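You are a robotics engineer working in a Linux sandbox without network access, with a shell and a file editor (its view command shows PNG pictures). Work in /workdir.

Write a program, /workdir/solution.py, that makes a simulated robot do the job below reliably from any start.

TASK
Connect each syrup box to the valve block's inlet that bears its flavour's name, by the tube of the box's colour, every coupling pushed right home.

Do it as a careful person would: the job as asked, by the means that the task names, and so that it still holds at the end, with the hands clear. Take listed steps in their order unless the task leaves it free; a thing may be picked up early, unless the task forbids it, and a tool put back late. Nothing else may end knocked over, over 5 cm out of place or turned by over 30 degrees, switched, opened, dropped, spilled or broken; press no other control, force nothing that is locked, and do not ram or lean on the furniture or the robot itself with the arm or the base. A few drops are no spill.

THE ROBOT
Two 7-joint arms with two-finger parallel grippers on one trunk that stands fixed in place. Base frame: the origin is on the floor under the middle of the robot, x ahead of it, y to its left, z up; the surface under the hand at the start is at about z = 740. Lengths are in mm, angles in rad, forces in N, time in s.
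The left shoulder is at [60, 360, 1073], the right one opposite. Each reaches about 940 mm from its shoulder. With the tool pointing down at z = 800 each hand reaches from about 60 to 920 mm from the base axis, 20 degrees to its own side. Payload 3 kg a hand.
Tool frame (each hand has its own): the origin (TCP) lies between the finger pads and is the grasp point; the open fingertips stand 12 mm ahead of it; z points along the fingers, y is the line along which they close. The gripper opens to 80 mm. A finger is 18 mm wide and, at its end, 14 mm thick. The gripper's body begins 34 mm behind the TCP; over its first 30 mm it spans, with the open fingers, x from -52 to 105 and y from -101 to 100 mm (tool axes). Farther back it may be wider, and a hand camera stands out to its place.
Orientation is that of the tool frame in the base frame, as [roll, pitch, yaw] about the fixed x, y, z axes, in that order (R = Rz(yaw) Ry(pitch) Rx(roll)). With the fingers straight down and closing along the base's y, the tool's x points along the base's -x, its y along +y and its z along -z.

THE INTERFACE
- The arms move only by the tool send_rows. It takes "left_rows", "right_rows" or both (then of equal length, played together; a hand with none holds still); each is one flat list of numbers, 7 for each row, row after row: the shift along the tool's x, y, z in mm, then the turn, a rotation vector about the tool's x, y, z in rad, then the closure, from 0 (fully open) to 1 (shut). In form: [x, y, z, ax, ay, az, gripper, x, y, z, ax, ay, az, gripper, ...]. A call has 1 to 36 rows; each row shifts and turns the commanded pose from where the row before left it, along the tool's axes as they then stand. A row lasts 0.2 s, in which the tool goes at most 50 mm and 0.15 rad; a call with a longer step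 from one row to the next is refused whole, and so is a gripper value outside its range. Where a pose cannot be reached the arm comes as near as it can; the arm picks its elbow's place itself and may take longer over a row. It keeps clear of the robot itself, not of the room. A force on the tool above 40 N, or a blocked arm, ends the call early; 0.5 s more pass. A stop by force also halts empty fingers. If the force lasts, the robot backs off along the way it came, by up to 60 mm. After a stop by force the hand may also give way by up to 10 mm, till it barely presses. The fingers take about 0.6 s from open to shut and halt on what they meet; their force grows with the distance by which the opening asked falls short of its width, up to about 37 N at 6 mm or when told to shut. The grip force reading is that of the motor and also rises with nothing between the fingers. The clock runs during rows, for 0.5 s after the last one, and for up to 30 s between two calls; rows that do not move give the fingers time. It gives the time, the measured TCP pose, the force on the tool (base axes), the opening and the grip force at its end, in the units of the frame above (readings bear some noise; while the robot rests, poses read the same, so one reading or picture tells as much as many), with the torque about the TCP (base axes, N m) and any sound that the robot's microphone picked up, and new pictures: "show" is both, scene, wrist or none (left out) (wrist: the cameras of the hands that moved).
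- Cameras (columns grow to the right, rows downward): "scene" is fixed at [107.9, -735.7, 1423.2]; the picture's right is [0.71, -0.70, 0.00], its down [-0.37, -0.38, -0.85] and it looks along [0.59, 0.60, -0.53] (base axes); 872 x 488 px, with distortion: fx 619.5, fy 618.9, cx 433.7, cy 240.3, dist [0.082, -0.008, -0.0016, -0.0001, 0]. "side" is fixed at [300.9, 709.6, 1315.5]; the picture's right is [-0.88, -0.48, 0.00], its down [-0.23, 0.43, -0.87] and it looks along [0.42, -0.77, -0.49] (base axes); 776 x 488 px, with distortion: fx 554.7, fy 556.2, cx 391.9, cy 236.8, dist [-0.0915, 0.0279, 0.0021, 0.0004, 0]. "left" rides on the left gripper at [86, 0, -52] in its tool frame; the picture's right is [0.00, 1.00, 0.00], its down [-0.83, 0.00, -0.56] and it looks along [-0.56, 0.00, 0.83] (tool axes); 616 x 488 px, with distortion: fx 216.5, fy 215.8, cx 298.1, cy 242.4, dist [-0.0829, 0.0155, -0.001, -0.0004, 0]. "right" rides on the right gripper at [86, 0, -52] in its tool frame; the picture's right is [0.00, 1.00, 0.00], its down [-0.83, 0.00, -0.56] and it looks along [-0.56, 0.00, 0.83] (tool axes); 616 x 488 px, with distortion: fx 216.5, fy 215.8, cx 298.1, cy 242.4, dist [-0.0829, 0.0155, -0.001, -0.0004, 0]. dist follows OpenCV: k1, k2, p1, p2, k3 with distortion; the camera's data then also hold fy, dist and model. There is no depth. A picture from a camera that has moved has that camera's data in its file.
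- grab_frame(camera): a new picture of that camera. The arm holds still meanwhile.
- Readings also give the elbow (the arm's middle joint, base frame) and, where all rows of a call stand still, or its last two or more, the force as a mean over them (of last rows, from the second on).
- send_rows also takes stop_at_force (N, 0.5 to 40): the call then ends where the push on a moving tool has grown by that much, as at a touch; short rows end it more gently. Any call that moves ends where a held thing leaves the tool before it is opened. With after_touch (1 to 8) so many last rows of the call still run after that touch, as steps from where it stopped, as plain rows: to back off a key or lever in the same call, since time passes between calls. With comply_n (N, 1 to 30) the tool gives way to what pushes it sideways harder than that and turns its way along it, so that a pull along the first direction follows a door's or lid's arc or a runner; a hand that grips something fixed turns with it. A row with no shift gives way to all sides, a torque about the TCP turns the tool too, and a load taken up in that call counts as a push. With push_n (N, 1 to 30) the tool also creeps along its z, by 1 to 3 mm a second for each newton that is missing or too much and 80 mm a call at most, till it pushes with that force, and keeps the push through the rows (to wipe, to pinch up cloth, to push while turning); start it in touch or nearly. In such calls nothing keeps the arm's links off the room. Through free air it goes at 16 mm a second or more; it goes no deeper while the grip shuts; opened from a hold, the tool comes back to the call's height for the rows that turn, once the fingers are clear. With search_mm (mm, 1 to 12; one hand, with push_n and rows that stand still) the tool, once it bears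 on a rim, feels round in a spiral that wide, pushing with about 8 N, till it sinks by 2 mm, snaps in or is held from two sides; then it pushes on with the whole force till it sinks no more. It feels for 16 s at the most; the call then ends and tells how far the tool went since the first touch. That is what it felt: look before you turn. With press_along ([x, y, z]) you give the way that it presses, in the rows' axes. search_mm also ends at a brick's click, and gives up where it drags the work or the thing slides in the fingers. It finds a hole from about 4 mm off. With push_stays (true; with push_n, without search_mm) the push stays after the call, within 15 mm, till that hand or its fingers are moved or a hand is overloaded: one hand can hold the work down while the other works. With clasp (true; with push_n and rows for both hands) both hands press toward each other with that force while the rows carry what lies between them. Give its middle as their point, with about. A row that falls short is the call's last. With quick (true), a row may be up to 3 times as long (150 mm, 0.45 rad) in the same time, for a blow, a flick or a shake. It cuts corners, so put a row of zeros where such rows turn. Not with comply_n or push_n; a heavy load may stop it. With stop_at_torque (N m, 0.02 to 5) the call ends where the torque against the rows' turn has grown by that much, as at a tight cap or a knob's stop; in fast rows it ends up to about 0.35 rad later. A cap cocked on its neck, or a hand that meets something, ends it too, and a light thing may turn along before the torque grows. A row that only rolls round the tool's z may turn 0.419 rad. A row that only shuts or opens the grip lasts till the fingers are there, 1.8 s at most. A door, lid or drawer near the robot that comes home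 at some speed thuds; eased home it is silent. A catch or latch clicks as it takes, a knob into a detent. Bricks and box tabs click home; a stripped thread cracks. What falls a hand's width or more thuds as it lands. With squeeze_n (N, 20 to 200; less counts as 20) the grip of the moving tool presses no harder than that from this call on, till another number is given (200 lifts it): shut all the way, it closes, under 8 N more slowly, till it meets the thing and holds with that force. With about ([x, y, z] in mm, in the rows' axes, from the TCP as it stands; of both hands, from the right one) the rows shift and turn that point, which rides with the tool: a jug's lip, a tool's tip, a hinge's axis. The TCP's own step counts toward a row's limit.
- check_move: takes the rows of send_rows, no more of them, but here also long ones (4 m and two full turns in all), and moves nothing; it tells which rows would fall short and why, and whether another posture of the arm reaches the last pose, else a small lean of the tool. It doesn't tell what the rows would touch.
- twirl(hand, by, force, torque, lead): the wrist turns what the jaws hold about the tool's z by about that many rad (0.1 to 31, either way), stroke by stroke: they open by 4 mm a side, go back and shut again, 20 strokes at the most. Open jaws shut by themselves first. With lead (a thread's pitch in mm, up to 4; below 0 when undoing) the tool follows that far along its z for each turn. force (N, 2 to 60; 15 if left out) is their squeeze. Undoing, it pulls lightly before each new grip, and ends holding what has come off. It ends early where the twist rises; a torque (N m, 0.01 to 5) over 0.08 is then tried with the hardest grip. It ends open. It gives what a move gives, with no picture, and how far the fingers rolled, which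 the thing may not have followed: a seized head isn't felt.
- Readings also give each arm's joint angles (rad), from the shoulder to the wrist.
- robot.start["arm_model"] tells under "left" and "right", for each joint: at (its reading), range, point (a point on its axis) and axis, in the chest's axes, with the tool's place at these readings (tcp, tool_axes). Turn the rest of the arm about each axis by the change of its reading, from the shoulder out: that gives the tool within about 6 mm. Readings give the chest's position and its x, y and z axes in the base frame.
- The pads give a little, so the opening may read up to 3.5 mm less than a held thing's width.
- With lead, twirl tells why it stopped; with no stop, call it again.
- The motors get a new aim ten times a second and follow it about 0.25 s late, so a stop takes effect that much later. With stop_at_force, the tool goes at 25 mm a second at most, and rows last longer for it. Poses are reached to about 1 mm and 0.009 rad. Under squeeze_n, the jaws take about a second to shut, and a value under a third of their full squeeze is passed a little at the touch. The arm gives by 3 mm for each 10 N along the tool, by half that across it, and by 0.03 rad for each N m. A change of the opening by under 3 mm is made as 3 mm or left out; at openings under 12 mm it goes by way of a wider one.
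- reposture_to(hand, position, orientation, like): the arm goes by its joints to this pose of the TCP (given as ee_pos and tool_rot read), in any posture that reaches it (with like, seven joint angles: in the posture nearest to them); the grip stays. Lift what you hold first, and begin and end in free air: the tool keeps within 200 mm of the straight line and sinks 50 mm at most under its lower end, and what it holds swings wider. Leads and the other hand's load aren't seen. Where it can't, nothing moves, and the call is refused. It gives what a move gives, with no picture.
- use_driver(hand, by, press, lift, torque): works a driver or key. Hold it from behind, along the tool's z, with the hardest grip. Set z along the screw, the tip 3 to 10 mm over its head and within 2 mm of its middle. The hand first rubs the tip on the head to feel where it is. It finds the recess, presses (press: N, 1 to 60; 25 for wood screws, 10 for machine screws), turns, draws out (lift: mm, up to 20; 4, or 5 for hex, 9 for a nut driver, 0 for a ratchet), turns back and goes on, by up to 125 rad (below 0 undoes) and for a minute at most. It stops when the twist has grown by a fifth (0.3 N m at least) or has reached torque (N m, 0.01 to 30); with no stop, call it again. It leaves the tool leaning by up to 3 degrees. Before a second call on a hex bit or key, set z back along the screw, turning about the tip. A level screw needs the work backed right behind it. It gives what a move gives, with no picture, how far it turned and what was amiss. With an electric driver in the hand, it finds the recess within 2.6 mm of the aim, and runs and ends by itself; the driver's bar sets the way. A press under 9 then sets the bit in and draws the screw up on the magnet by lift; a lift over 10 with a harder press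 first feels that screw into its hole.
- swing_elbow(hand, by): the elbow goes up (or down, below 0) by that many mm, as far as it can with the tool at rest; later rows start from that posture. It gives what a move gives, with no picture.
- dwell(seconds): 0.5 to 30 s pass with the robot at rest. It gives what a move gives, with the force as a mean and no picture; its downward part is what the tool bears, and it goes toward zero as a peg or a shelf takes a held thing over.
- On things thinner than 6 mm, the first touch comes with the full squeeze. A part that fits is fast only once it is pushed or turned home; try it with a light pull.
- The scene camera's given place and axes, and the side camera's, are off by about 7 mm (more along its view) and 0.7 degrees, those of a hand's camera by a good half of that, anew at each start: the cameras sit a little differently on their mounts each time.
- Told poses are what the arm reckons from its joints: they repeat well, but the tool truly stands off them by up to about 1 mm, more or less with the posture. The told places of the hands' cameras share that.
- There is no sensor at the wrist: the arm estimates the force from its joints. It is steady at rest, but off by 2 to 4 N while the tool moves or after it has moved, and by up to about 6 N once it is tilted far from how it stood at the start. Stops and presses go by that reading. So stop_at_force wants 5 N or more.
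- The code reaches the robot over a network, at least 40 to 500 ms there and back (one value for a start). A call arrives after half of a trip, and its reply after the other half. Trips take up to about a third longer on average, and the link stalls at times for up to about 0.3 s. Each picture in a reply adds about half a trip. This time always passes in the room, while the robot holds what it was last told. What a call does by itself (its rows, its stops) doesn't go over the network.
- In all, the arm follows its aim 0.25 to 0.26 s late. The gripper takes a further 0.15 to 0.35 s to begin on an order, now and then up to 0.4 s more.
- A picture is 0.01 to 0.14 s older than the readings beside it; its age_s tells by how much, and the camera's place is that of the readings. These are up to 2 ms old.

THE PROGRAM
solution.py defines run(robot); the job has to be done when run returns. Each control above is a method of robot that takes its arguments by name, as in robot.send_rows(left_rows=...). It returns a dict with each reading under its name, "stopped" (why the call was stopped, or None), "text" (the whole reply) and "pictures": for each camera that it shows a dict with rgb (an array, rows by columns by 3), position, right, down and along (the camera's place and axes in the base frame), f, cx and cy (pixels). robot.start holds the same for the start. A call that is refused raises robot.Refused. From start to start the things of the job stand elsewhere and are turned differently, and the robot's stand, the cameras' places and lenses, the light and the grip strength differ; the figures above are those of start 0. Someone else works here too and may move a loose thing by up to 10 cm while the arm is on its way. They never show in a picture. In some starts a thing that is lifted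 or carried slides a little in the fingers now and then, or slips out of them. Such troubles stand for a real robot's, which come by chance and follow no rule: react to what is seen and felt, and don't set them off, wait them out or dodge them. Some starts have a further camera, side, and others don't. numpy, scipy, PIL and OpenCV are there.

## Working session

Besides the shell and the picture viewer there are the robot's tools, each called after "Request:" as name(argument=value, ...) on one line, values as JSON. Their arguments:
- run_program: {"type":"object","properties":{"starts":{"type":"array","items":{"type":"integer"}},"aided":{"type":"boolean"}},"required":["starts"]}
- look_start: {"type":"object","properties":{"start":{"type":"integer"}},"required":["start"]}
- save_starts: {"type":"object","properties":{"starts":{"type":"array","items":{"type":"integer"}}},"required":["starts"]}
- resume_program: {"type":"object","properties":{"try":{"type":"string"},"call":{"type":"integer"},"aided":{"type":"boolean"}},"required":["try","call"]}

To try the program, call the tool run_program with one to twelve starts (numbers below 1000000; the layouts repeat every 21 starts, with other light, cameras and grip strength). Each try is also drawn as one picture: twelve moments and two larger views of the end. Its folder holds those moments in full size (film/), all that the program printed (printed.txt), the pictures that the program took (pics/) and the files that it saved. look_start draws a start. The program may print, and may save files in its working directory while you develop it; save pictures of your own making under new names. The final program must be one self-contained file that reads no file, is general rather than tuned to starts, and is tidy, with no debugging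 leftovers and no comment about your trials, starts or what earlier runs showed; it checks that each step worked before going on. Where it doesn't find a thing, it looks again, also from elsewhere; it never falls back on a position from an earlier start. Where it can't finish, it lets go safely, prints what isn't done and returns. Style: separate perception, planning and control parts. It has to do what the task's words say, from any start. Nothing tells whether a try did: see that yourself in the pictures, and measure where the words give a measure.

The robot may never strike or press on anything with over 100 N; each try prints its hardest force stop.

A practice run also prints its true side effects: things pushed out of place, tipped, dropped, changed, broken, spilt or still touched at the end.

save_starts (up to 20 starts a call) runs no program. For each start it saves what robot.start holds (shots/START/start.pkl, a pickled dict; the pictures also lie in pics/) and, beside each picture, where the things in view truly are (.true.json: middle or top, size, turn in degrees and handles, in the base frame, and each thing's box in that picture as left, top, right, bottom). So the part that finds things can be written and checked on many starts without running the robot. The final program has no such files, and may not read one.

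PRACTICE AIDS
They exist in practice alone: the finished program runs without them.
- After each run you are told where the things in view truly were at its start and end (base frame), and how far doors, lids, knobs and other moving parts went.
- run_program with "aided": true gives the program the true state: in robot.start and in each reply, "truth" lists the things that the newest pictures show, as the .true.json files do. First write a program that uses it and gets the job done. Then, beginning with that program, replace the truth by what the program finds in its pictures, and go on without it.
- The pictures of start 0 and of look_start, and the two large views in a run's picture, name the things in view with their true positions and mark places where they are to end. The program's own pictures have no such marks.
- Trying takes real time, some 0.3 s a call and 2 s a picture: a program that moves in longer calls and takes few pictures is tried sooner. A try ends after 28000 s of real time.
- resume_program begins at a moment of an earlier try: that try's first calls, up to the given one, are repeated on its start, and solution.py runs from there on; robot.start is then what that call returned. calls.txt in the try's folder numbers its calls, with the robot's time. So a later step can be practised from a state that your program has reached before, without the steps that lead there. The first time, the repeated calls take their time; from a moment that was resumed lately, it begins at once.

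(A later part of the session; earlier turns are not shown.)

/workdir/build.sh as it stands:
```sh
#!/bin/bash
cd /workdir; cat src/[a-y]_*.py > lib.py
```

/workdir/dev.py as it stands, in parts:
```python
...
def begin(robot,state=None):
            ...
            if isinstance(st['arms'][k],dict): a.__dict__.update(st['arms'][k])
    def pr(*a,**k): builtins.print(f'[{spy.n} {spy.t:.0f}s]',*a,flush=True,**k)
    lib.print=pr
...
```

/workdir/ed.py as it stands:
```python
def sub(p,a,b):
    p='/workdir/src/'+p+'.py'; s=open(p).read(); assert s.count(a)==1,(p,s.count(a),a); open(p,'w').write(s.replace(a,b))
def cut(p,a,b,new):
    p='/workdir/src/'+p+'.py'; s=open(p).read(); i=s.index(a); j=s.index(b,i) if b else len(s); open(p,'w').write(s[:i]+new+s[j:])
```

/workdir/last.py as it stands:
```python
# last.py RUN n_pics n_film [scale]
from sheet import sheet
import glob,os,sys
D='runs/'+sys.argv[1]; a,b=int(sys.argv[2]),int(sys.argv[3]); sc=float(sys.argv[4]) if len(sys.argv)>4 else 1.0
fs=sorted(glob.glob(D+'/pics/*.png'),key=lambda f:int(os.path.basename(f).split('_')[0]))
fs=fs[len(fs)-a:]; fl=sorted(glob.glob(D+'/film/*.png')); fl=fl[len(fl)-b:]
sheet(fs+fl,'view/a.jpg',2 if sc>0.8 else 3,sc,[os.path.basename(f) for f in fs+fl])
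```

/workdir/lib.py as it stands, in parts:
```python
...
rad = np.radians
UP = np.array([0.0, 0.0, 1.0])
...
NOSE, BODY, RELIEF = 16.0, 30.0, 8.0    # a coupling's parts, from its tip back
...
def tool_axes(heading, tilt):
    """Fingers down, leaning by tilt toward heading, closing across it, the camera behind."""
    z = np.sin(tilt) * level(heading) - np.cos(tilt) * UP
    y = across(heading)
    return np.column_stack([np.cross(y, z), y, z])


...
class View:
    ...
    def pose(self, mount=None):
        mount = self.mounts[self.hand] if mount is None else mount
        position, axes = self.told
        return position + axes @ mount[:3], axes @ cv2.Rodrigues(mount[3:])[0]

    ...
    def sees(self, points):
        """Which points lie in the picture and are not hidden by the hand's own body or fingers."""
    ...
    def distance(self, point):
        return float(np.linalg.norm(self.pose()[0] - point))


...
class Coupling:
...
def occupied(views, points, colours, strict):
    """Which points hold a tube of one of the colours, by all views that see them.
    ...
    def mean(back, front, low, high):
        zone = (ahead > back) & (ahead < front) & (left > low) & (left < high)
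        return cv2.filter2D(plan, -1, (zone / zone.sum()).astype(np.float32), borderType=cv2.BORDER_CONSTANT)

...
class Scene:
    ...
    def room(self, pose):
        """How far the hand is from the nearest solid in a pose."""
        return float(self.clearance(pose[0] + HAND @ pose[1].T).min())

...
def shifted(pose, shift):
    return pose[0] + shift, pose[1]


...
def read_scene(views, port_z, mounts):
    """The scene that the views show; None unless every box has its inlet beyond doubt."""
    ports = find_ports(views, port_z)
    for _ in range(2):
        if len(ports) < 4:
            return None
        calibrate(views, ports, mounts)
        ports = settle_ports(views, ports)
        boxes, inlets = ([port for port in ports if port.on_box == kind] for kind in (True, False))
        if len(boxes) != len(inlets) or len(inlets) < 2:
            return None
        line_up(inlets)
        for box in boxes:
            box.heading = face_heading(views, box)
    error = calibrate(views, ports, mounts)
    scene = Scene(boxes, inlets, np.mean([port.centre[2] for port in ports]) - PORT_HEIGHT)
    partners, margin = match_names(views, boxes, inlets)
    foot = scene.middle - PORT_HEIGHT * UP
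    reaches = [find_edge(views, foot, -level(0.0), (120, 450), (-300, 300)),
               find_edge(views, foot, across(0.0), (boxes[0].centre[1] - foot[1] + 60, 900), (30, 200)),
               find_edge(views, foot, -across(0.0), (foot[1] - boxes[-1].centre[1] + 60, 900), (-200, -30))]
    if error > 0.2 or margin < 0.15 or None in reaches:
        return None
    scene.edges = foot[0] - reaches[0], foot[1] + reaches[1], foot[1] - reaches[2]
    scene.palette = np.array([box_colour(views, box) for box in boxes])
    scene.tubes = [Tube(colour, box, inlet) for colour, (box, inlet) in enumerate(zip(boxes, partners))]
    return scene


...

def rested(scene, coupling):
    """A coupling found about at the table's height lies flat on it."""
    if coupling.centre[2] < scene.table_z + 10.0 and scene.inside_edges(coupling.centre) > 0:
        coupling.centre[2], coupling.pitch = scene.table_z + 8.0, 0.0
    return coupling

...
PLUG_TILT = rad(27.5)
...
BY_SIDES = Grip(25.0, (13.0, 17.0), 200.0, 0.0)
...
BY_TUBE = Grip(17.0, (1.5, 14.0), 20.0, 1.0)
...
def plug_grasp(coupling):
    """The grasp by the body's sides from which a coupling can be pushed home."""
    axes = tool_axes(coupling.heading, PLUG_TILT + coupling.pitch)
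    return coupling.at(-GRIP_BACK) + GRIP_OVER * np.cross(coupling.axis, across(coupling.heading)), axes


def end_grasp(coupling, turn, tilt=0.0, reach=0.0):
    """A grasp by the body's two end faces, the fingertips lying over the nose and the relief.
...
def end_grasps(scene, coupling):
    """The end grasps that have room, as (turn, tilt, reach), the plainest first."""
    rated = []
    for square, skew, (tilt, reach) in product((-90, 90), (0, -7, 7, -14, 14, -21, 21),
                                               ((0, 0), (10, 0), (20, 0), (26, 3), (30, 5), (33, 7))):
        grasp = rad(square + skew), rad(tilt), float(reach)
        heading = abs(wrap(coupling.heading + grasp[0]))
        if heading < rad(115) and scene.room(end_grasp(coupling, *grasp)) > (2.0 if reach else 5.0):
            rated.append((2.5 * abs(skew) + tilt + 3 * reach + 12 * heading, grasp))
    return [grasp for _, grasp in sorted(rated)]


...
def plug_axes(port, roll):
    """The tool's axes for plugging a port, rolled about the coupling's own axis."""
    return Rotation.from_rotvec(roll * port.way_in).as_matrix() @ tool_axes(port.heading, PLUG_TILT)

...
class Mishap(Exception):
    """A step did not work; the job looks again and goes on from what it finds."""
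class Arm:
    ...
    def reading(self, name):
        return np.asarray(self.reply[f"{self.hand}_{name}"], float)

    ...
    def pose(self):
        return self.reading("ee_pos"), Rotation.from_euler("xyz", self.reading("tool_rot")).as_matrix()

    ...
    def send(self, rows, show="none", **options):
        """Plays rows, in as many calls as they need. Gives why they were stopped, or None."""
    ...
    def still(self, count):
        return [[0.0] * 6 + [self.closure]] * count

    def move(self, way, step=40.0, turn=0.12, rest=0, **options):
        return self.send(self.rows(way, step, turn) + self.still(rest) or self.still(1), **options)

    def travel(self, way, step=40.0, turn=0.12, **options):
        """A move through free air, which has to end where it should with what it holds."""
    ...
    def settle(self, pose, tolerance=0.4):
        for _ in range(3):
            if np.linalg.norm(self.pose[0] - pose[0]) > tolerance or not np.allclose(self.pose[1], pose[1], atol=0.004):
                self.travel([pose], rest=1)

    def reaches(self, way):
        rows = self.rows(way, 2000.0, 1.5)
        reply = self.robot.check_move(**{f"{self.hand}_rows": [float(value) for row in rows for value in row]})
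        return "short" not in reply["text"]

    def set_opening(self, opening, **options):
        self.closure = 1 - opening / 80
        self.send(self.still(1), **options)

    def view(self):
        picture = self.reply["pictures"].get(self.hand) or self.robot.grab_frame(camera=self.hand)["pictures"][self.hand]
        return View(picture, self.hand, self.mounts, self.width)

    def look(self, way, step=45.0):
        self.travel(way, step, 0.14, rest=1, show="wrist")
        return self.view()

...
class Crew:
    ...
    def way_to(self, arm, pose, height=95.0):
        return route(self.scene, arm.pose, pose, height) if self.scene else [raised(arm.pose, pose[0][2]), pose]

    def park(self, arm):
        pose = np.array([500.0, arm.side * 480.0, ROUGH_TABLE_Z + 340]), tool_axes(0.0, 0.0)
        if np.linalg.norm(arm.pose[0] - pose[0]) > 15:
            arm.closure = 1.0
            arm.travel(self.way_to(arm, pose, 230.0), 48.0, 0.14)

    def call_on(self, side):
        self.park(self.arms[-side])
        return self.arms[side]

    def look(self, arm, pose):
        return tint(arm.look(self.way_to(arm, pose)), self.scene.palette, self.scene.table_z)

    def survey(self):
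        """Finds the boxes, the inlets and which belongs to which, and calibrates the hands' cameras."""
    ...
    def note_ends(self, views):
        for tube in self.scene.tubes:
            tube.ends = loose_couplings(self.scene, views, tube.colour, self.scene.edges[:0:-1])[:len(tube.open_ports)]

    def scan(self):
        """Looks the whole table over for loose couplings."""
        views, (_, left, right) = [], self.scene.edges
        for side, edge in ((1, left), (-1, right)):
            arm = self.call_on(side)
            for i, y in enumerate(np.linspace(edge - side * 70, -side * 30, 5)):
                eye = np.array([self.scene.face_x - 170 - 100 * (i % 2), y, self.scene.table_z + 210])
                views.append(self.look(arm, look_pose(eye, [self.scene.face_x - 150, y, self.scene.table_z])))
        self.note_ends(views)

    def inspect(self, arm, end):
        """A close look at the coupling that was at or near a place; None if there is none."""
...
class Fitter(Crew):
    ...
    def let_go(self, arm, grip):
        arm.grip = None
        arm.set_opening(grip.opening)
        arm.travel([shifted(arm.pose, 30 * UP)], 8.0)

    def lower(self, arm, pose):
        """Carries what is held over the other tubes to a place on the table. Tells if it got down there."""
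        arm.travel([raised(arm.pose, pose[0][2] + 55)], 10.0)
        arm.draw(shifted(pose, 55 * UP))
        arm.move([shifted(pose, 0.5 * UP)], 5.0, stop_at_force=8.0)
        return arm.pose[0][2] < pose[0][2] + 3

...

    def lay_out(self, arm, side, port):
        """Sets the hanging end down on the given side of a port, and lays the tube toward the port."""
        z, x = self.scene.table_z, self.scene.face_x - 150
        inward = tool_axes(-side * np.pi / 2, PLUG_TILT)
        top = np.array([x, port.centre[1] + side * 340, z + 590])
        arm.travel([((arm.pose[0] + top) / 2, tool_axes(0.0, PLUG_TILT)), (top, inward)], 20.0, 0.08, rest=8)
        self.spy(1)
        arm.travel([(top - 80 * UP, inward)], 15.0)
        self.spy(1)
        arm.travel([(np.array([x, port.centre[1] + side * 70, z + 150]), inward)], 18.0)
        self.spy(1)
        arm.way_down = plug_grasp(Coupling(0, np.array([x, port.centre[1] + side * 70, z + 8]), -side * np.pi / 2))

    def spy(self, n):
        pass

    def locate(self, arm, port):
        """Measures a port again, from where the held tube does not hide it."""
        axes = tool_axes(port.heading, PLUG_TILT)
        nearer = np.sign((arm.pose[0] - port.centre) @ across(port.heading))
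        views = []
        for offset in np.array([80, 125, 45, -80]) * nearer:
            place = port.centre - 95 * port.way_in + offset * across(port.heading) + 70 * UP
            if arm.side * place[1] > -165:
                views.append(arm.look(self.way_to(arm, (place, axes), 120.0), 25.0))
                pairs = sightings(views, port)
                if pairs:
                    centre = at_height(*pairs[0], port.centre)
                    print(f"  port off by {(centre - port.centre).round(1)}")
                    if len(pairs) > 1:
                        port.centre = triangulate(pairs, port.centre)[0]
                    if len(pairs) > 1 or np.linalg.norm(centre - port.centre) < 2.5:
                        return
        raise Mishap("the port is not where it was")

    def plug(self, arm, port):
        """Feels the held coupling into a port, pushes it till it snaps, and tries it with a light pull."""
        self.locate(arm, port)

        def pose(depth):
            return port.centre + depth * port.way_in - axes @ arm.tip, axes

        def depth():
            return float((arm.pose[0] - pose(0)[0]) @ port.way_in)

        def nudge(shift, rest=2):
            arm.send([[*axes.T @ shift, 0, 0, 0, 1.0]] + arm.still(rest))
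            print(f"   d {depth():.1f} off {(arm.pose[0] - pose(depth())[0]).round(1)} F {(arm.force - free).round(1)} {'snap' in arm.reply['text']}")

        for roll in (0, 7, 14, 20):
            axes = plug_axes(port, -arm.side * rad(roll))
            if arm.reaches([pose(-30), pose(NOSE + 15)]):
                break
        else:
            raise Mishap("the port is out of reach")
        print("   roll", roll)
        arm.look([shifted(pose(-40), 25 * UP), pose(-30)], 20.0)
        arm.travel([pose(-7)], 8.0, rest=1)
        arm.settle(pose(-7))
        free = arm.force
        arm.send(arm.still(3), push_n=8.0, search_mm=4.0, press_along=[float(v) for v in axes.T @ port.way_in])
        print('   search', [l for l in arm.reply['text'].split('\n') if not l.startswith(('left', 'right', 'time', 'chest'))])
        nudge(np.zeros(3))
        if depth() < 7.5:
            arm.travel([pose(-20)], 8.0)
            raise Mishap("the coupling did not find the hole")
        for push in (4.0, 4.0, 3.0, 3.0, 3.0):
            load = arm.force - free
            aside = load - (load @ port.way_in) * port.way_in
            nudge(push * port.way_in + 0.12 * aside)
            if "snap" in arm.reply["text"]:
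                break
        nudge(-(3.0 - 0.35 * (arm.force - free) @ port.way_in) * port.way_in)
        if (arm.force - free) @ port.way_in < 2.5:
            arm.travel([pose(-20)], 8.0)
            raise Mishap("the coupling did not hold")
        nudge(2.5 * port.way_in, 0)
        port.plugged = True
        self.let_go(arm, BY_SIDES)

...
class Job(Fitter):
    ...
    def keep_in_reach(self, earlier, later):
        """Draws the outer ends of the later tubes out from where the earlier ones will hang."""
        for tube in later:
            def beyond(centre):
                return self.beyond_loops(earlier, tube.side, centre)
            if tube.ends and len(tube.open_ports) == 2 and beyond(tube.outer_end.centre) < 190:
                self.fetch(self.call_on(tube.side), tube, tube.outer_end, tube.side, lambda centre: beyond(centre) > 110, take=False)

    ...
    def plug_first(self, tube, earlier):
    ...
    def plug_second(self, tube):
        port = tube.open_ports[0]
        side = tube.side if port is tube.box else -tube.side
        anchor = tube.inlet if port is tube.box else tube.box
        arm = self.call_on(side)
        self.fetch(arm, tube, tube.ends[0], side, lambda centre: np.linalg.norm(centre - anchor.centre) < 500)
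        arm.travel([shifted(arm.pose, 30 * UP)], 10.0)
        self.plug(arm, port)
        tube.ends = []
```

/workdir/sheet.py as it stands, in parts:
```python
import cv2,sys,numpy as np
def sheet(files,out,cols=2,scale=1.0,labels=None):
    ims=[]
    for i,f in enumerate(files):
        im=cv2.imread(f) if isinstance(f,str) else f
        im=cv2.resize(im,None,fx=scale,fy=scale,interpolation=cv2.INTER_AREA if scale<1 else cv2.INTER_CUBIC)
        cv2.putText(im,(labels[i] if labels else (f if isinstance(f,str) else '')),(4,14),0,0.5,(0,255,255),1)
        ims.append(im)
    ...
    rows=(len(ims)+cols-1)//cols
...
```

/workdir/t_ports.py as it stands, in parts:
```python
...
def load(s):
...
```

```bash
cd /workdir; head -50 runs/017_start0/printed.txt | cut -c1-200; python - <<'EOF'
from sheet import sheet
import glob,os
D='runs/017_start0'
fs=sorted(glob.glob(D+'/pics/*scene.png'),key=lambda f:int(os.path.basename(f).split('_')[0]))[-3:]
fl=sorted(glob.glob(D+'/film/*.png'))[-1:]
sheet(fs+fl,'view/a.jpg',2,0.85,[os.path.basename(f) for f in fs+fl])
EOF
```

```text
[107 255s] == tube 2
[114 272s]   coupling 2 at [ 777.9 -257.   751.1], heading -59 pitch -5: it is too near the row
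[115 272s]   moving it to [ 651. -392.] False by [69. 33.]
[121 289s]    grip [-0.5  0.3 -1.8] [-1.2  0.2  1.9] [122 291s] 0.0
[125 294s]   hauling it to [ 651. -392.] from [ 686.3 -147.8  752.4] [-38.   0.   0.]
[127 301s]    grip [ 0.6 -0.4  1.9] [-2.1  0.8  5.7] [128 307s] 0.0
[133 317s]   coupling 2 at [ 779.5 -299.   751.4], heading -60 pitch -6: it is too near the row
[134 317s]   moving it to [ 627. -374.] False by [69. 33.]
[137 330s]    grip [ 0.4  0.1 -1.5] [-0.8 -0.2  1.1] [138 332s] 0.0
[141 336s]   hauling it to [ 627. -374.] from [ 663.2 -123.7  754. ] [-55.   0.   0.]
[143 343s]    grip [ 0.8  0.1 -1.9] [-0.6 -0.1 -0.2] [144 345s] 5.4
[152 364s]   coupling 2 at [ 721.  -362.7  752.1], heading -65 pitch -7: it is too near the row
[153 364s]   moving it to [ 633. -378.] False by [90.  0.]
[157 377s]    grip [ 0.1  0.7 -1.7] [-0.7  0.8  0.4] [158 379s] 28.1
[166 399s]   coupling 2 at [ 633.  -373.6  748.7], heading -92 pitch 0: None
[170 412s]    grip [-0.2 -0.6 -0.2] [-0.2 -0.3 -0.9] [171 414s] 15.5
[173 419s]   port off by [0.7 0.4 0. ]
[174 419s]    roll 0
[180 434s]    search ['the right tool went since the first touch: [5.6, -0.3, 3.7]', 'stopped in row 3 (right hand): it sank and bears again, or is held from two sides; the commanded pose is now the m
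[181 436s]    d 9.4 off [-0.  -0.6  3.2] F [ 0.1  0.6 -1.1] False
[182 437s]    d 10.1 off [-0.  -0.6  3.1] F [-12.   -0.3   1.1] False
[183 439s]    d 14.4 off [-0.  -0.5  2.4] F [-9.9 -0.2 -1.4] True
[184 440s]    d 14.1 off [-0.  -0.8  2.5] F [ 7.6  1.1 -4.8] False
[185 441s]    d 14.1 off [-0.  -0.8  2.6] F [ 3.9  0.9 -3.9] False
[187 445s] saved
[187 445s] == tube 3
[191 457s]   coupling 1 at [596.8 200.1 748.7], heading 92 pitch 0: None
[195 473s]   coupling 4 at [ 619.7 -309.9  748.7], heading -94 pitch 0: None
[196 473s]   moving it to [ 627. -400.] False by [90.  0.]
[202 488s]    grip [ 0.4 -0.8 -0.5] [-1.   0.   4.8] [203 491s] 28.1
[211 509s]   coupling 4 at [ 629.5 -398.3  748.7], heading -89 pitch 0: None
[211 509s] saved
[214 520s]   coupling 3 at [ 709.7 -387.7  748.7], heading -83 pitch 0: it is too near the row
[215 520s]   moving it to [ 675. -388.] False by [90.  0.]
[218 532s]    grip [-0.7  0.2 -0.9] [-1.8 -0.1 -0.2] [219 534s] 28.1
[227 550s]   coupling 3 at [ 675.2 -380.4  754.4], heading -91 pitch -10: None
[231 563s]    grip [ 0.3 -0.2  0.4] [-1.9 -0.7 -1.3] [232 564s] 14.8
[245 616s]   port off by [-4.7 -1.6  0. ]
[246 618s]   port off by [-4.7 -1.6  0. ]
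[247 618s]    roll 0
[253 631s]    search ['the right tool went since the first touch: [5.6, 0.0, 0.5]', 'stopped in row 3 (right hand): it sank and bears again, or is held from two sides; the commanded pose is now the me
[254 632s]    d 9.4 off [-0.  -0.2 -0.6] F [-0.1 -0.2  0.3] False
[255 634s]    d 10.2 off [-0.  -0.  -0.5] F [-12.1  -4.1   2.7] False
[256 635s]    d 14.8 off [-0.  -0.  -0.3] F [-10.9  -2.1   1.7] True
[257 637s]    d 13.9 off [-0.  -0.5 -0.8] F [ 8.   3.6 -0.1] False
[258 638s]    d 13.9 off [-0.  -0.4 -0.7] F [1.7 2.  1.5] False
[260 641s] saved
[263 648s]   coupling 3 at [ 657.9 -501.2  748.7], heading -80 pitch 0: None
[265 648s]   moving it to [ 657. -501.] False by [90.  0.]
[269 662s]    grip [-0.3 -0.  -2.2] [-0.7 -0.7 -0.1] [270 664s] 28.1
```

View /workdir/view/a.jpg

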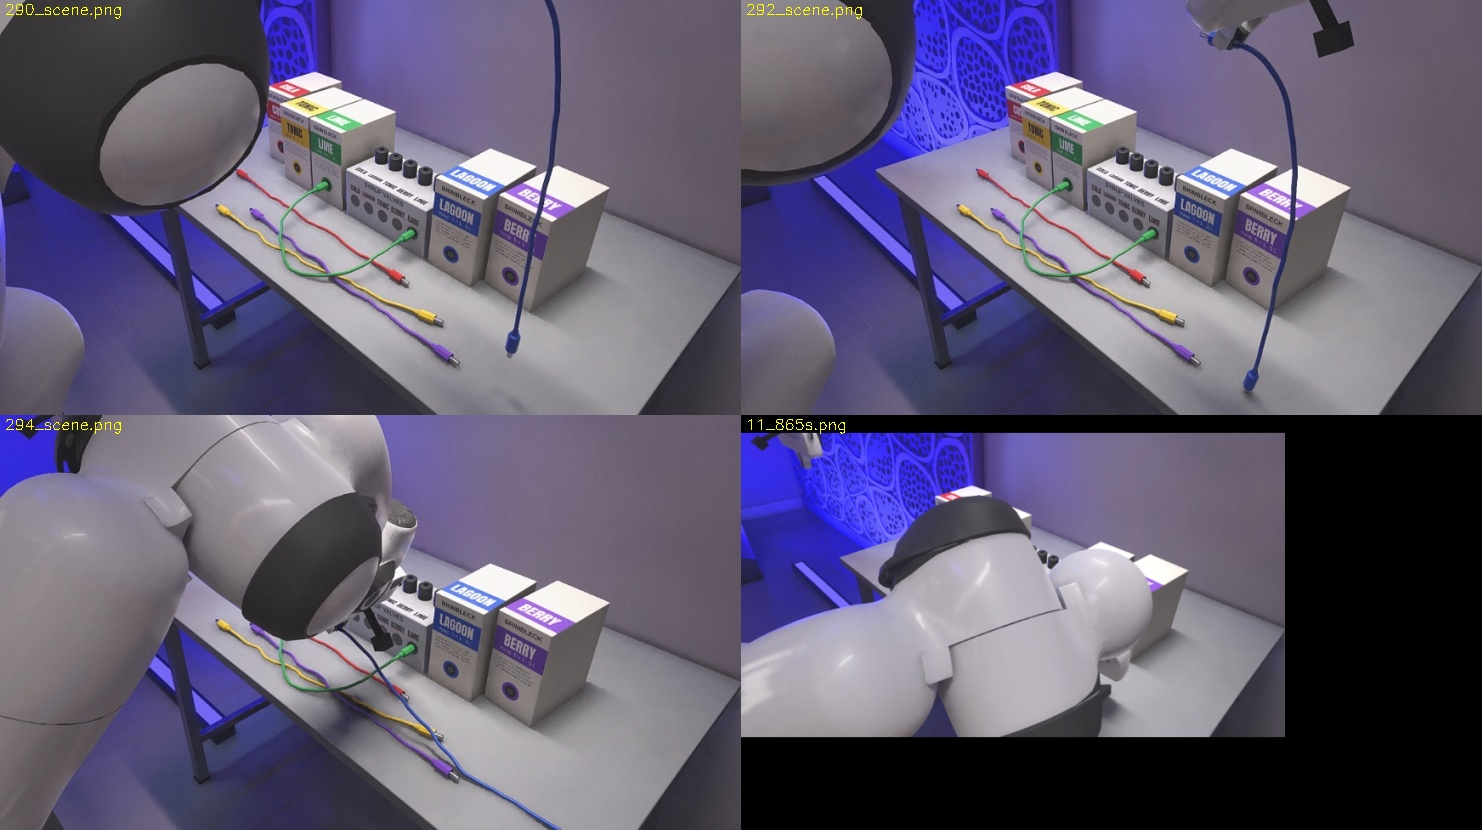

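```bash
cd /workdir; python last.py 017_start0 0 9 0.66; cat > solution.py <<'EOF'
import sys; sys.path.insert(0,'/workdir')
from dev import *
def run(robot):
    spy,job,save=begin(robot,'/workdir/runs/017_start0/state260.pkl')
    np.set_printoptions(precision=2)
    arm=job.arms[-1]
    def J(tag): print(tag,arm.reading('joint angles'),arm.reading('elbow'),arm.pose[0])
    J('start')
    tube=job.scene.tubes[3]
    s=job.inspect(arm,tube.ends[0]); J('inspected')
    way=job.way_to(arm,plug_grasp(s.coupling))
    rows=arm.rows(way,2000.,1.5)
    print(spy.check_move(right_rows=[float(v) for r in rows for v in r])['text'])
    print([w[0] for w in way])
    import pickle; pickle.dump(robot.start.get('arm_model'),open('am.pkl','wb'))
EOF
python - <<'EOF'
import pickle
S=pickle.load(open('/workdir/shots/0/start.pkl','rb'))
for h in ('left','right'):
    m=S['arm_model'][h]; print(h,{k:v for k,v in m.items() if k!='joints'})
    for j in m['joints']: print('  ',j)
EOF
```

```text
left {'at': [0.2433, 0.23283, 0.07959, 1.57027, -0.01955, 1.33919, 0.32707], 'range': [[-2.86234, 2.86234], [-1.72788, 1.72788], [-2.86234, 2.86234], [0.10472, 3.03687], [-2.86234, 2.86234], [-0.57596, 3.12414], [-3.64774, 2.07694]], 'point': [[60.0, 360.0, 0.0], [60.0, 360.0, 0.0], [130.8, 342.4, 307.5], [206.9, 316.8, 288.5], [579.5, 192.8, 280.6], [579.5, 192.8, 280.6], [662.9, 164.8, 173.6]], 'axis': [[0.0, 0.0, -1.0], [0.2409, 0.9705, 0.0], [-0.224, 0.0556, -0.973], [0.3152, 0.9488, -0.0183], [-0.9223, 0.3108, 0.2295], [0.3195, 0.9476, 0.0007], [-0.0002, -0.0007, 1.0]], 'slides': [False, False, False, False, False, False, False], 'tcp': [662.9, 164.9, 73.6], 'tool_axes': [[-1.0, -0.0018, -0.0002], [-0.0018, 1.0, 0.0007], [0.0002, 0.0007, -1.0]]}Traceback (most recent call last):
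  File "<stdin>", line 5, in <module>
KeyError: 'joints'
```

View /workdir/view/a.jpg

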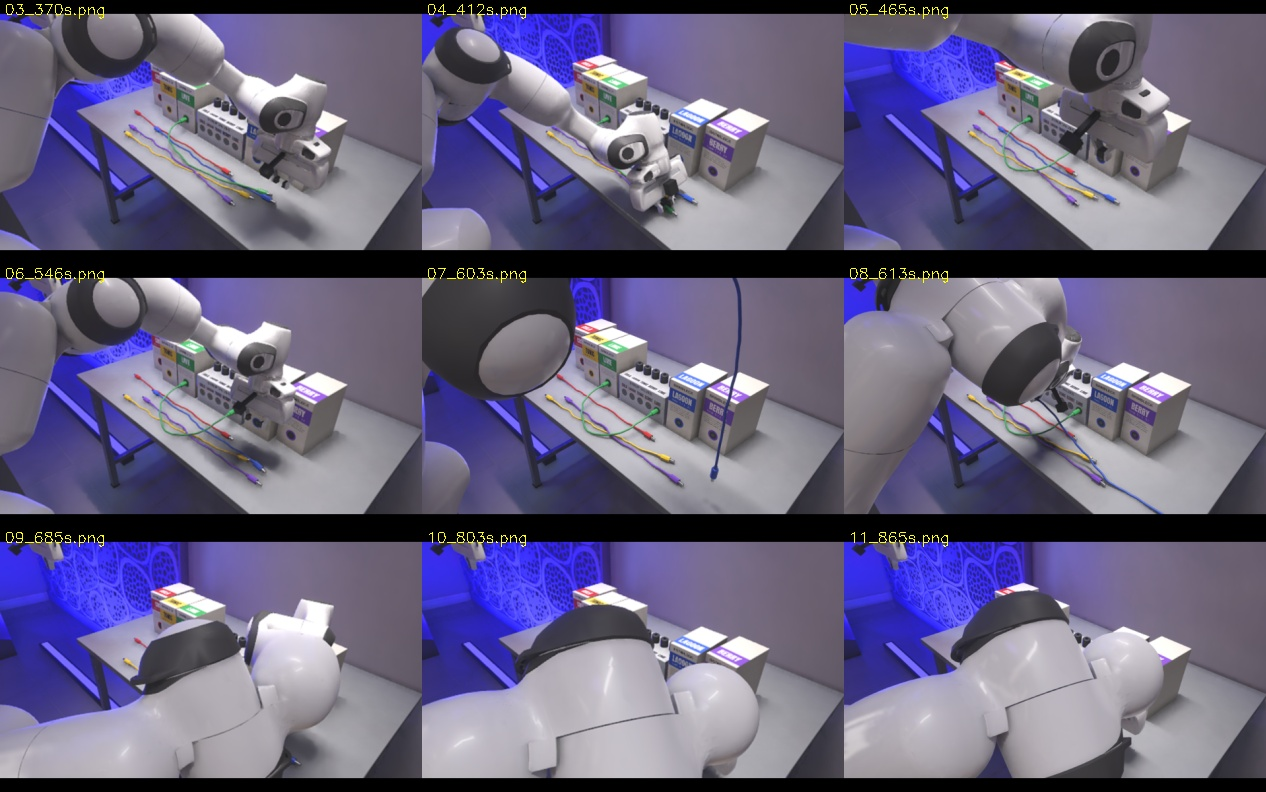

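Request:
resume_program(try="017_start0", call=260, aided=true)

```text
start 0: the program ran to its end; ended at 655 s after 4 calls; force stops 0; side effects: none; picture: runs/018_start0/film.png
truly, at the start (base frame, mm): red tube middle [730.0, 8.0, 744.0]; red coupling middle [718.0, 281.0, 748.0], turned 100.0 degrees; red coupling middle [769.0, -263.0, 748.0], turned 71.0 degrees; yellow tube middle [654.0, -217.0, 744.0]; yellow coupling middle [610.0, 52.0, 748.0], turned 9.0 degrees; yellow coupling middle [711.0, -484.0, 748.0], turned 50.0 degrees; green tube middle [773.0, -106.0, 744.0]; green coupling middle [749.0, 167.0, 748.0], turned 91.0 degrees; green coupling middle [794.0, -379.0, 748.0], turned 15.0 degrees; blue tube middle [698.0, -114.0, 744.0]; blue coupling middle [702.0, 160.0, 748.0], turned 43.0 degrees; blue coupling middle [711.0, -387.0, 748.0], turned 48.0 degrees; purple tube middle [649.0, 3.0, 744.0]; purple coupling middle [635.0, 276.0, 748.0], turned 17.0 degrees; purple coupling middle [643.0, -271.0, 748.0], turned -95.0 degrees; tonic syrup box middle [880.0, 190.0, 840.0], turned -90.0 degrees
truly, at the end (base frame, mm): red tube middle [715.0, 50.0, 744.0]; red coupling middle [719.0, 325.0, 749.0], turned 2.0 degrees; red coupling middle [713.0, -223.0, 749.0], turned 171.0 degrees; yellow tube middle [624.0, -64.0, 744.0]; yellow coupling middle [596.0, 209.0, 749.0], turned 6.0 degrees; yellow coupling middle [675.0, -332.0, 749.0], turned -167.0 degrees; green tube middle [653.0, -53.0, 766.0]; green coupling middle [782.0, 80.0, 792.0], turned -46.0 degrees; green coupling middle [783.0, -184.0, 792.0], turned -92.0 degrees; blue tube middle [655.0, -244.0, 760.0]; blue coupling middle [660.0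, -508.0, 749.0], turned 9.0 degrees; purple tube middle [629.0, -130.0, 746.0]; purple coupling middle [642.0, 144.0, 749.0], turned 178.0 degrees; purple coupling middle [616.0, -404.0, 749.0], turned -1.0 degrees; berry syrup box middle [908.0, -400.0, 840.0], turned -95.0 degrees; lagoon syrup box middle [881.0, -280.0, 840.0], turned -90.0 degrees
start [ 2.8  -1.25 -2.07  1.49 -1.66  0.91  1.23] [ 378.8 -396.  1135.9] [764.8 -57.2 829.6]
inspected [ 2.06 -1.15 -1.96  1.5  -1.06  1.42  0.25] [ 269.1 -589.9 1173. ] [ 700.2 -541.7  869.5]
right hand would fall short: row 3 (row 3: joint 2, 7 at its end (1 is at the shoulder); short by 11.0 mm and 0.017 rad; another posture of the arm reaches the last pose)
[array([ 700.2, -541.7,  869.5]), array([ 700.2, -541.7,  869.5]), array([ 656.1 , -489.66,  835.72]), array([ 656.1 , -489.66,  835.72]), array([ 656.1 , -489.66,  757.22])]
```

```bash
cd /workdir; cat > solution.py <<'EOF'
import sys; sys.path.insert(0,'/workdir')
from dev import *
def run(robot):
    spy,job,save=begin(robot)
    np.set_printoptions(precision=2)
    for side in (-1,1):
        arm=job.call_on(side); home=arm.reading('joint angles')
        def J(tag): print('  ',tag,arm.reading('joint angles'),arm.reading('elbow').round(),arm.pose[0].round())
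        def go(x,y,z,h,t=27.5):
            arm.move([(np.array([x,y,740.+z]),tool_axes(rad(h),rad(t)))],40,0.12)
        def reset():
            r=spy.reposture_to(hand=arm.hand,position=[500.,side*480.,1080.],orientation=[np.pi,0,np.pi],like=[float(v) for v in home]); arm.reply=r
        reset(); J('park')
        for y0,yi in ((side*400,side*60),(side*450,-side*100)):
          for mode in 'AB':
            print(side,y0,yi,mode)
            go(650,y0,200,side*90); go(700,y0,590,side*90); J('top')
            if mode=='A':
                go(650,(y0+yi+side*340)/2,590,0); go(645,yi+side*340,590,-side*90); J('turned'); go(645,yi+side*70,150,-side*90); J('laid')
            else:
                go(740,yi+side*470,590,0); J('turned'); go(740,yi+side*470,510,0); go(690,yi+side*80,130,0); J('laid')
            go(690,yi,120,0); J('port'); go(650,yi+side*440,120,side*90); J('tail')
            reset()
    print(arm.reply['text'][:300])
EOF
```

```text
(no output)
```

Request:
run_program(starts=[0], aided=true)

```text
start 0: the program ran to its end; ended at 220 s after 67 calls; force stops 0; side effects: none; picture: runs/019_start0/film.png
truly, at the start (base frame, mm): red tube middle [730.0, 8.0, 744.0]; red coupling middle [718.0, 281.0, 748.0], turned 100.0 degrees; red coupling middle [769.0, -263.0, 748.0], turned 71.0 degrees; yellow tube middle [654.0, -217.0, 744.0]; yellow coupling middle [610.0, 52.0, 748.0], turned 9.0 degrees; yellow coupling middle [711.0, -484.0, 748.0], turned 50.0 degrees; green tube middle [773.0, -106.0, 744.0]; green coupling middle [749.0, 167.0, 748.0], turned 91.0 degrees; green coupling middle [794.0, -379.0, 748.0], turned 15.0 degrees; blue tube middle [698.0, -114.0, 744.0]; blue coupling middle [702.0, 160.0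, 748.0], turned 43.0 degrees; blue coupling middle [711.0, -387.0, 748.0], turned 48.0 degrees; purple tube middle [649.0, 3.0, 744.0]; purple coupling middle [635.0, 276.0, 748.0], turned 17.0 degrees; purple coupling middle [643.0, -271.0, 748.0], turned -95.0 degrees; tonic syrup box middle [880.0, 190.0, 840.0], turned -90.0 degrees
truly, at the end (base frame, mm): red tube middle [730.0, 8.0, 744.0]; red coupling middle [718.0, 281.0, 748.0], turned 100.0 degrees; red coupling middle [769.0, -263.0, 748.0], turned 71.0 degrees; yellow tube middle [654.0, -217.0, 744.0]; yellow coupling middle [610.0, 52.0, 748.0], turned 9.0 degrees; yellow coupling middle [711.0, -484.0, 748.0], turned 50.0 degrees; green tube middle [773.0, -106.0, 744.0]; green coupling middle [749.0, 167.0, 748.0], turned 91.0 degrees; green coupling middle [794.0, -379.0, 748.0], turned 15.0 degrees; blue tube middle [698.0, -114.0, 744.0]; blue coupling middle [702.0, 160.0, 748.0], turned 43.0 degrees; blue coupling middle [711.0, -387.0, 748.0], turned 48.0 degrees; purple tube middle [649.0, 3.0, 744.0]; purple coupling middle [635.0, 276.0, 748.0], turned 17.0 degrees; purple coupling middle [643.0, -271.0, 748.0], turned -95.0 degrees
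0.02  1.71 -0.7   0.41  1.14] [ 288. -226. 1264.] [690.  20. 870.]
   port [ 0.61  0.84  0.05  1.47 -0.64  0.53  1.15] [ 295. -191. 1224.] [690. 100. 860.]
   tail [ 0.48  0.51 -0.37  2.   -0.42  0.78  2.04] [ 269. -284. 1312.] [ 650. -340.  860.]
   park [-0.04 -0.29 -0.21  2.35 -0.07  1.07 -0.21] [  47.  377. 1399.] [ 500.  480. 1080.]
1 400 60 A
   top [ 0.11  0.42 -0.01  0.87 -0.5   1.86  1.53] [ 264.  338. 1327.] [ 698.  399. 1331.]
   turned [-0.06  0.25 -0.25  1.12  0.55  1.89 -1.73] [ 213.  389. 1360.] [ 646.  400. 1330.]
   laid [ 0.25  0.45  0.06  1.98  0.72  0.69 -1.82] [ 263.  303. 1322.] [645. 128. 891.]
   port [ 1.18  0.81 -0.71  1.89  0.71  0.27  0.08] [ 214.  129. 1245.] [690.  60. 860.]
   tail [ 0.98  1.11 -1.19  2.    0.8   0.74  1.01] [ 288.  156. 1187.] [652. 500. 859.]
1 400 60 B
   top [ 0.12  0.46 -0.02  0.81 -0.49  1.89  1.51] [ 273.  337. 1319.] [ 702.  400. 1331.]
   turned [-0.3   0.23  0.04  1.26  0.12  1.18 -0.28] [ 207.  403. 1362.] [ 740.  530. 1329.]
   laid [ 0.4   0.53 -0.11  2.03 -0.62  0.15  0.92] [ 275.  278. 1304.] [691. 138. 871.]
   port [ 0.54  0.62 -0.13  1.9  -0.61  0.23  1.02] [ 279.  240. 1284.] [690.  60. 860.]
   tail [ 0.41  0.56 -0.59  2.04 -0.32  0.59  1.73] [ 285.  311. 1304.] [653. 500. 861.]
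1 450 -100 A
   top [ 0.07  0.42 -0.07  0.88 -0.47  1.81  1.45] [ 264.  352. 1328.] [ 700.  449. 1330.]
   turned [ 0.15  0.15 -0.13  1.29  0.5   1.68 -1.49] [ 187.  352. 1374.] [ 645.  240. 1330.]
   laid [ 0.42  0.61  0.13  1.76  0.61  0.62 -1.52] [ 281.  249. 1286.] [644. -31. 890.]
   port [ 1.26  1.03 -0.75  1.48  0.54  0.51  0.47] [ 206.   90. 1183.] [ 689. -100.  860.]
   tail [ 1.23  1.07 -1.19  1.98  0.68  0.87  1.32] [ 229.  109. 1196.] [652. 341. 859.]
1 450 -100 B
   top [ 0.07  0.41 -0.07  0.89 -0.47  1.81  1.46] [ 263.  352. 1329.] [ 699.  450. 1330.]
   turned [-0.09  0.14  0.08  1.39 -0.01  1.13 -0.01] [ 185.  364. 1375.] [ 740.  370. 1330.]
   laid [ 0.52  0.69  0.03  1.71 -0.69  0.41  1.13] [ 290.  227. 1263.] [691. -20. 870.]
   port [ 0.61  0.84  0.05  1.47 -0.65  0.53  1.15] [ 295.  190. 1224.] [690. -99. 861.]
   tail [ 0.49  0.5  -0.37  2.02 -0.43  0.77  2.06] [ 269.  284. 1312.] [650. 340. 859.]
time: 219.8
left_ee_pos: [499.6, 480.1, 1080.4]
left_tool_rot: [3.14, 0.003, 3.14]
left_ft_force: [-0.4, -1.2, -2.3]
left_moment: [0.16, -0.09, -0.27]
left_gripper_width: 0.0
left_grasp_force: 27.0
left_joint angles: [-0.028, -0.291, -0.223, 2.356, -0.073, 1.068, -0.209]
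left_elbow: [46.1, 378.0, 13
```

```bash
cd /workdir; head -24 runs/019_start0/printed.txt
```

```text
   park [-0.03 -0.29 -0.22  2.36 -0.07  1.06 -0.21] [  46. -378. 1399.] [ 500. -480. 1080.]
-1 -400 -60 A
   top [ 0.12  0.45 -0.03  0.83 -0.48  1.88  1.51] [ 270. -337. 1322.] [ 699. -402. 1330.]
   turned [-0.04  0.24 -0.26  1.13  0.55  1.89 -1.73] [ 213. -388. 1360.] [ 645. -401. 1331.]
   laid [ 0.26  0.46  0.04  1.98  0.72  0.7  -1.83] [ 265. -302. 1321.] [ 647. -130.  889.]
   port [ 1.17  0.81 -0.7   1.88  0.72  0.27  0.07] [ 215. -130. 1245.] [690. -60. 859.]
   tail [ 0.99  1.1  -1.19  2.01  0.79  0.74  1.02] [ 286. -155. 1189.] [ 649. -500.  861.]
-1 -400 -60 B
   top [ 0.13  0.45 -0.04  0.83 -0.48  1.87  1.51] [ 269. -336. 1323.] [ 699. -400. 1331.]
   turned [-0.29  0.23  0.02  1.26  0.13  1.19 -0.3 ] [ 206. -402. 1362.] [ 739. -530. 1330.]
   laid [ 0.42  0.53 -0.13  2.04 -0.58  0.14  0.88] [ 275. -275. 1304.] [ 690. -142.  869.]
   port [ 0.57  0.62 -0.15  1.9  -0.57  0.23  0.99] [ 278. -236. 1282.] [690. -60. 859.]
   tail [ 0.45  0.57 -0.63  2.06 -0.28  0.58  1.72] [ 285. -305. 1303.] [ 650. -500.  860.]
-1 -450 100 A
   top [ 0.07  0.43 -0.09  0.87 -0.45  1.81  1.45] [ 266. -352. 1327.] [ 701. -452. 1330.]
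   turned [ 0.16  0.16 -0.15  1.26  0.51  1.7  -1.48] [ 191. -351. 1372.] [ 645. -241. 1330.]
   laid [ 0.43  0.61  0.12  1.75  0.61  0.62 -1.52] [ 282. -248. 1285.] [647.  31. 890.]
   port [ 1.26  1.04 -0.77  1.48  0.56  0.51  0.46] [ 206.  -88. 1181.] [690. 100. 860.]
   tail [ 1.24  1.09 -1.2   1.98  0.7   0.87  1.32] [ 227. -106. 1192.] [ 651. -340.  858.]
-1 -450 100 B
   top [ 0.08  0.42 -0.09  0.89 -0.45  1.8   1.45] [ 263. -352. 1328.] [ 701. -451. 1329.]
   turned [-0.08  0.15  0.07  1.37 -0.01  1.15 -0.01] [ 190. -364. 1373.] [ 741. -370. 1329.]
   laid [ 0.52  0.69  0.02  1.71 -0.7   0.41  1.14] [ 288. -226. 1264.] [690.  20. 870.]
   port [ 0.61  0.84  0.05  1.47 -0.64  0.53  1.15] [ 295. -191. 1224.] [690. 100. 860.]
```

```bash
cd /workdir; python - <<'EOF'
from ed import *
sub('g_grasps','''        if heading < rad(115) and scene.room(end_grasp(coupling, *grasp)) > (2.0 if reach else 5.0):''',
'''        if (heading < rad(115) and reach + BODY / 2 * abs(np.sin(rad(skew))) < 9
                and scene.room(end_grasp(coupling, *grasp)) > (2.0 if reach else 5.0)):''')
sub('h_arm','''    def set_opening(''','''    def straighten(self):
        """Brings the elbow back up to where it was at the start, should it have wandered."""
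        like = self.robot.start[f"{self.hand}_joint angles"]
        try:
            self.reply = self.robot.reposture_to(hand=self.hand, like=[float(angle) for angle in like],
                                                 position=self.reading("ee_pos").tolist(),
                                                 orientation=self.reading("tool_rot").tolist())
        except self.robot.Refused as refusal:
            print(f"the {self.hand} arm keeps its posture: {refusal}")

    @property
    def twist(self):
        """How far the upper arm is rolled away from the plain posture with the elbow on top."""
        return abs(self.reading("joint angles")[2])

    def set_opening(''')
sub('h_arm','''        """Brings the elbow back up to where it was at the start, should it have wandered."""''','''        """Brings the arm back to a posture like that of the start, with the tool where it is."""''')
sub('i_eyes','''            arm.travel(self.way_to(arm, pose, 230.0), 48.0, 0.14)
''','''            arm.travel(self.way_to(arm, pose, 230.0), 48.0, 0.14)
        if arm.twist > 0.45:
            arm.straighten()
''')
sub('i_eyes','''        for _ in range(2):
            poses = close_looks''','''        if arm.twist > 0.7:
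            self.park(arm)
        for _ in range(2):
            poses = close_looks''')
sub('i_eyes','''        self.note_ends(views)

    def inspect''','''        for tube in self.scene.tubes:
            for port in (tube.box, tube.inlet):
                port.plugged = shows_coupling(views, port, tube.colour)
        self.note_ends(views)

    def inspect''')
sub('i_eyes','''"""Looks the whole table over for loose couplings."""''','''"""Looks the whole table over for the couplings that are in their ports and those that are loose."""''')
sub('f_scene','''def rested(''','''def shows_coupling(views, port, colour):
    """Whether a coupling of that colour stands out of a port."""
    points = port.centre - np.outer(np.arange(12.0, 30.0, 2.0), port.way_in)
    nearest = sorted((view for view in views if view.sees(points).all()), key=lambda view: view.distance(port.centre))
    share = occupied(nearest[:4], points, [colour], strict=False).mean()
    if (share > 0.4) != port.plugged or 0.1 < share < 0.8: print('   share', colour, port.centre.round(), share, port.plugged)
    return share > 0.4


def rested(''')
cut('j_hands','    def lay_out(','    def locate(','''    def lay_out(self, arm, side, port):
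        """Sets the hanging end down on the given side of a port, and lays the tube toward the port."""
        x, y, z = self.scene.face_x, port.centre[1], self.scene.table_z
        axes = tool_axes(0.0, PLUG_TILT)
        far = y + side * min(455, side * (self.scene.edges[side] - y) - 60)
        arm.travel([(np.array([x - 50, far, z + 590]), axes)], 15.0, 0.06, rest=8)
        self.spy(1)
        arm.travel([(np.array([x - 50, far, z + 510]), axes), (np.array([x - 80, y + side * 90, z + 135]), axes)], 16.0)
        self.spy(1)
        arm.way_down = plug_grasp(Coupling(0, np.array([x - 140, y + side * 60, z + 14]), -side * rad(60)))

    def spy(self, n):
        pass

''')
cut('j_hands','    def plug(self',None,'''    def plug(self, arm, port):
        """Feels the held coupling into a port, pushes it till it snaps, and tries it with a light pull."""
        def pose(depth):
            return port.centre + depth * port.way_in - axes @ arm.tip, axes

        def depth():
            return float((arm.pose[0] - pose(0)[0]) @ port.way_in)

        def pull():
            return float((arm.force - unloaded) @ port.way_in)

        def nudge(ahead):
            """Goes ahead, giving way a little to what pushes from the side. Tells whether it snapped."""
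            aside = arm.force - unloaded - pull() * port.way_in
            arm.send([[*axes.T @ (ahead * port.way_in + 0.1 * aside), 0, 0, 0, 1.0]] + arm.still(2))
            log.append(f"{depth():.1f}/{pull():.0f}{'!' * ('snap' in arm.reply['text'])}")
            return "snap" in arm.reply["text"]

        self.locate(arm, port)
        for roll in (0, 7, 14, 20):
            axes = plug_axes(port, -arm.side * rad(roll))
            if arm.reaches([pose(-30), pose(NOSE + 15)]):
                break
        else:
            raise Mishap("the port is out of reach")
        arm.look([shifted(pose(-45), 25 * UP), pose(-30)], 20.0)
        if arm.move([pose(-7)], 5.0, stop_at_force=12.0, rest=1):
            raise Mishap("the coupling met something before the port")
        arm.settle(pose(-7))
        unloaded = arm.force
        arm.send(arm.still(3), push_n=8.0, search_mm=6.0, press_along=(axes.T @ port.way_in).tolist())
        snapped = "snap" in arm.reply["text"]
        log = [f"roll {roll} found {depth():.1f} off {(arm.pose[0] - pose(depth())[0]).round(1)}"]
        if depth() > 6.0:
            for push in (4.0, 3.0, 2.5, 2.5, 2.5, 2.5):
                snapped = snapped or pull() > -30 and nudge(push)
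            nudge(0.33 * pull() - 3.0)
        print('   ', *log)
        if not (snapped and pull() > 3) and not arm.move([pose(-25)], 3.0, stop_at_force=8.0):
            raise Mishap("the coupling did not take in the port")
        nudge(0.33 * pull() + 3.0)
        nudge(0.33 * pull())
        port.plugged = True
        self.let_go(arm, BY_SIDES)

    def stand_down(self, arm):
        """Puts down what a hand holds, and takes the hand away."""
        try:
            if arm.grip:
                clear = shifted(arm.pose, [min(self.scene.face_x - 85 - arm.pose[0][0], 0), 0, 0])
                arm.move([clear], 5.0, stop_at_force=10.0)
                arm.travel(self.way_to(arm, shifted(arm.way_down, 55 * UP)), 15.0, 0.08)
                self.lower(arm, arm.way_down)
        except Mishap as mishap:
            print(mishap)
        if arm.pose[0][2] < self.scene.table_z + 110 or arm.grip:
            arm.set_opening(arm.grip.opening if arm.grip else max(arm.width, BY_TUBE.opening))
            arm.move([shifted(arm.pose, [-5, 0, 60])], 10.0)
        arm.grip = None
''')
sub('k_job','''        self.plug(arm, port)
        tube.ends = []
''','''        self.plug(arm, port)
        tube.ends = []

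    def connect(self, tube):
        order = self.order()
        earlier, later = order[:order.index(tube)], order[order.index(tube) + 1:]
        if len(tube.ends) == 0:
            raise Mishap("no loose end of the tube is in sight")
        if len(tube.open_ports) == 2:
            self.keep_in_reach(earlier + [tube], later)
            self.save()
            self.plug_first(tube, earlier)
            self.save()
        self.plug_second(tube)
        self.save()

    def save(self):
        pass

    def work(self):
        """Connects tube after tube. After a mishap, and at the end, it looks at how all things stand."""
        tries = {tube: 0 for tube in self.scene.tubes}
        looked = False
        while True:
            tube = next((tube for tube in self.order() if tube.open_ports and tries[tube] < 4), None)
            if tube is None and looked:
                return
            looked = False
            try:
                if tube:
                    print("== tube", tube.colour)
                    tries[tube] += 1
                    self.connect(tube)
                    continue
            except Mishap as mishap:
                print("MISHAP", mishap)
                for arm in self.arms.values():
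                    self.stand_down(arm)
            self.scan()
            looked = True
''')
EOF
./build.sh; cat > solution.py <<'EOF'
import sys; sys.path.insert(0,'/workdir')
from dev import *
def run(robot):
    spy,job,save=begin(robot)
    job.save=save
    job.survey(); save()
    lib.print(job.scene.middle,job.scene.edges,[len(t.ends) for t in job.scene.tubes])
    job.work()
    for arm in job.arms.values(): job.park(arm)
    print('OPEN',[len(t.open_ports) for t in job.scene.tubes])
EOF
python - <<'EOF'
import re
s=open('/workdir/dev.py').read()
s=s.replace("def pr(*a,**k): builtins.print(f'[{spy.n} {spy.t:.0f}s]',*a,flush=True,**k)",
"""log=open('log.txt','a')
    def pr(*a,**k):
        builtins.print(f'[{spy.n} {spy.t:.0f}s]',*a,flush=True,file=log,**k)
        if a and str(a[0]).startswith(('MISHAP','   share')): builtins.print(f'[{spy.n}]',*a)""")
open('/workdir/dev.py','w').write(s)
EOF
```

```text
(no output)
```

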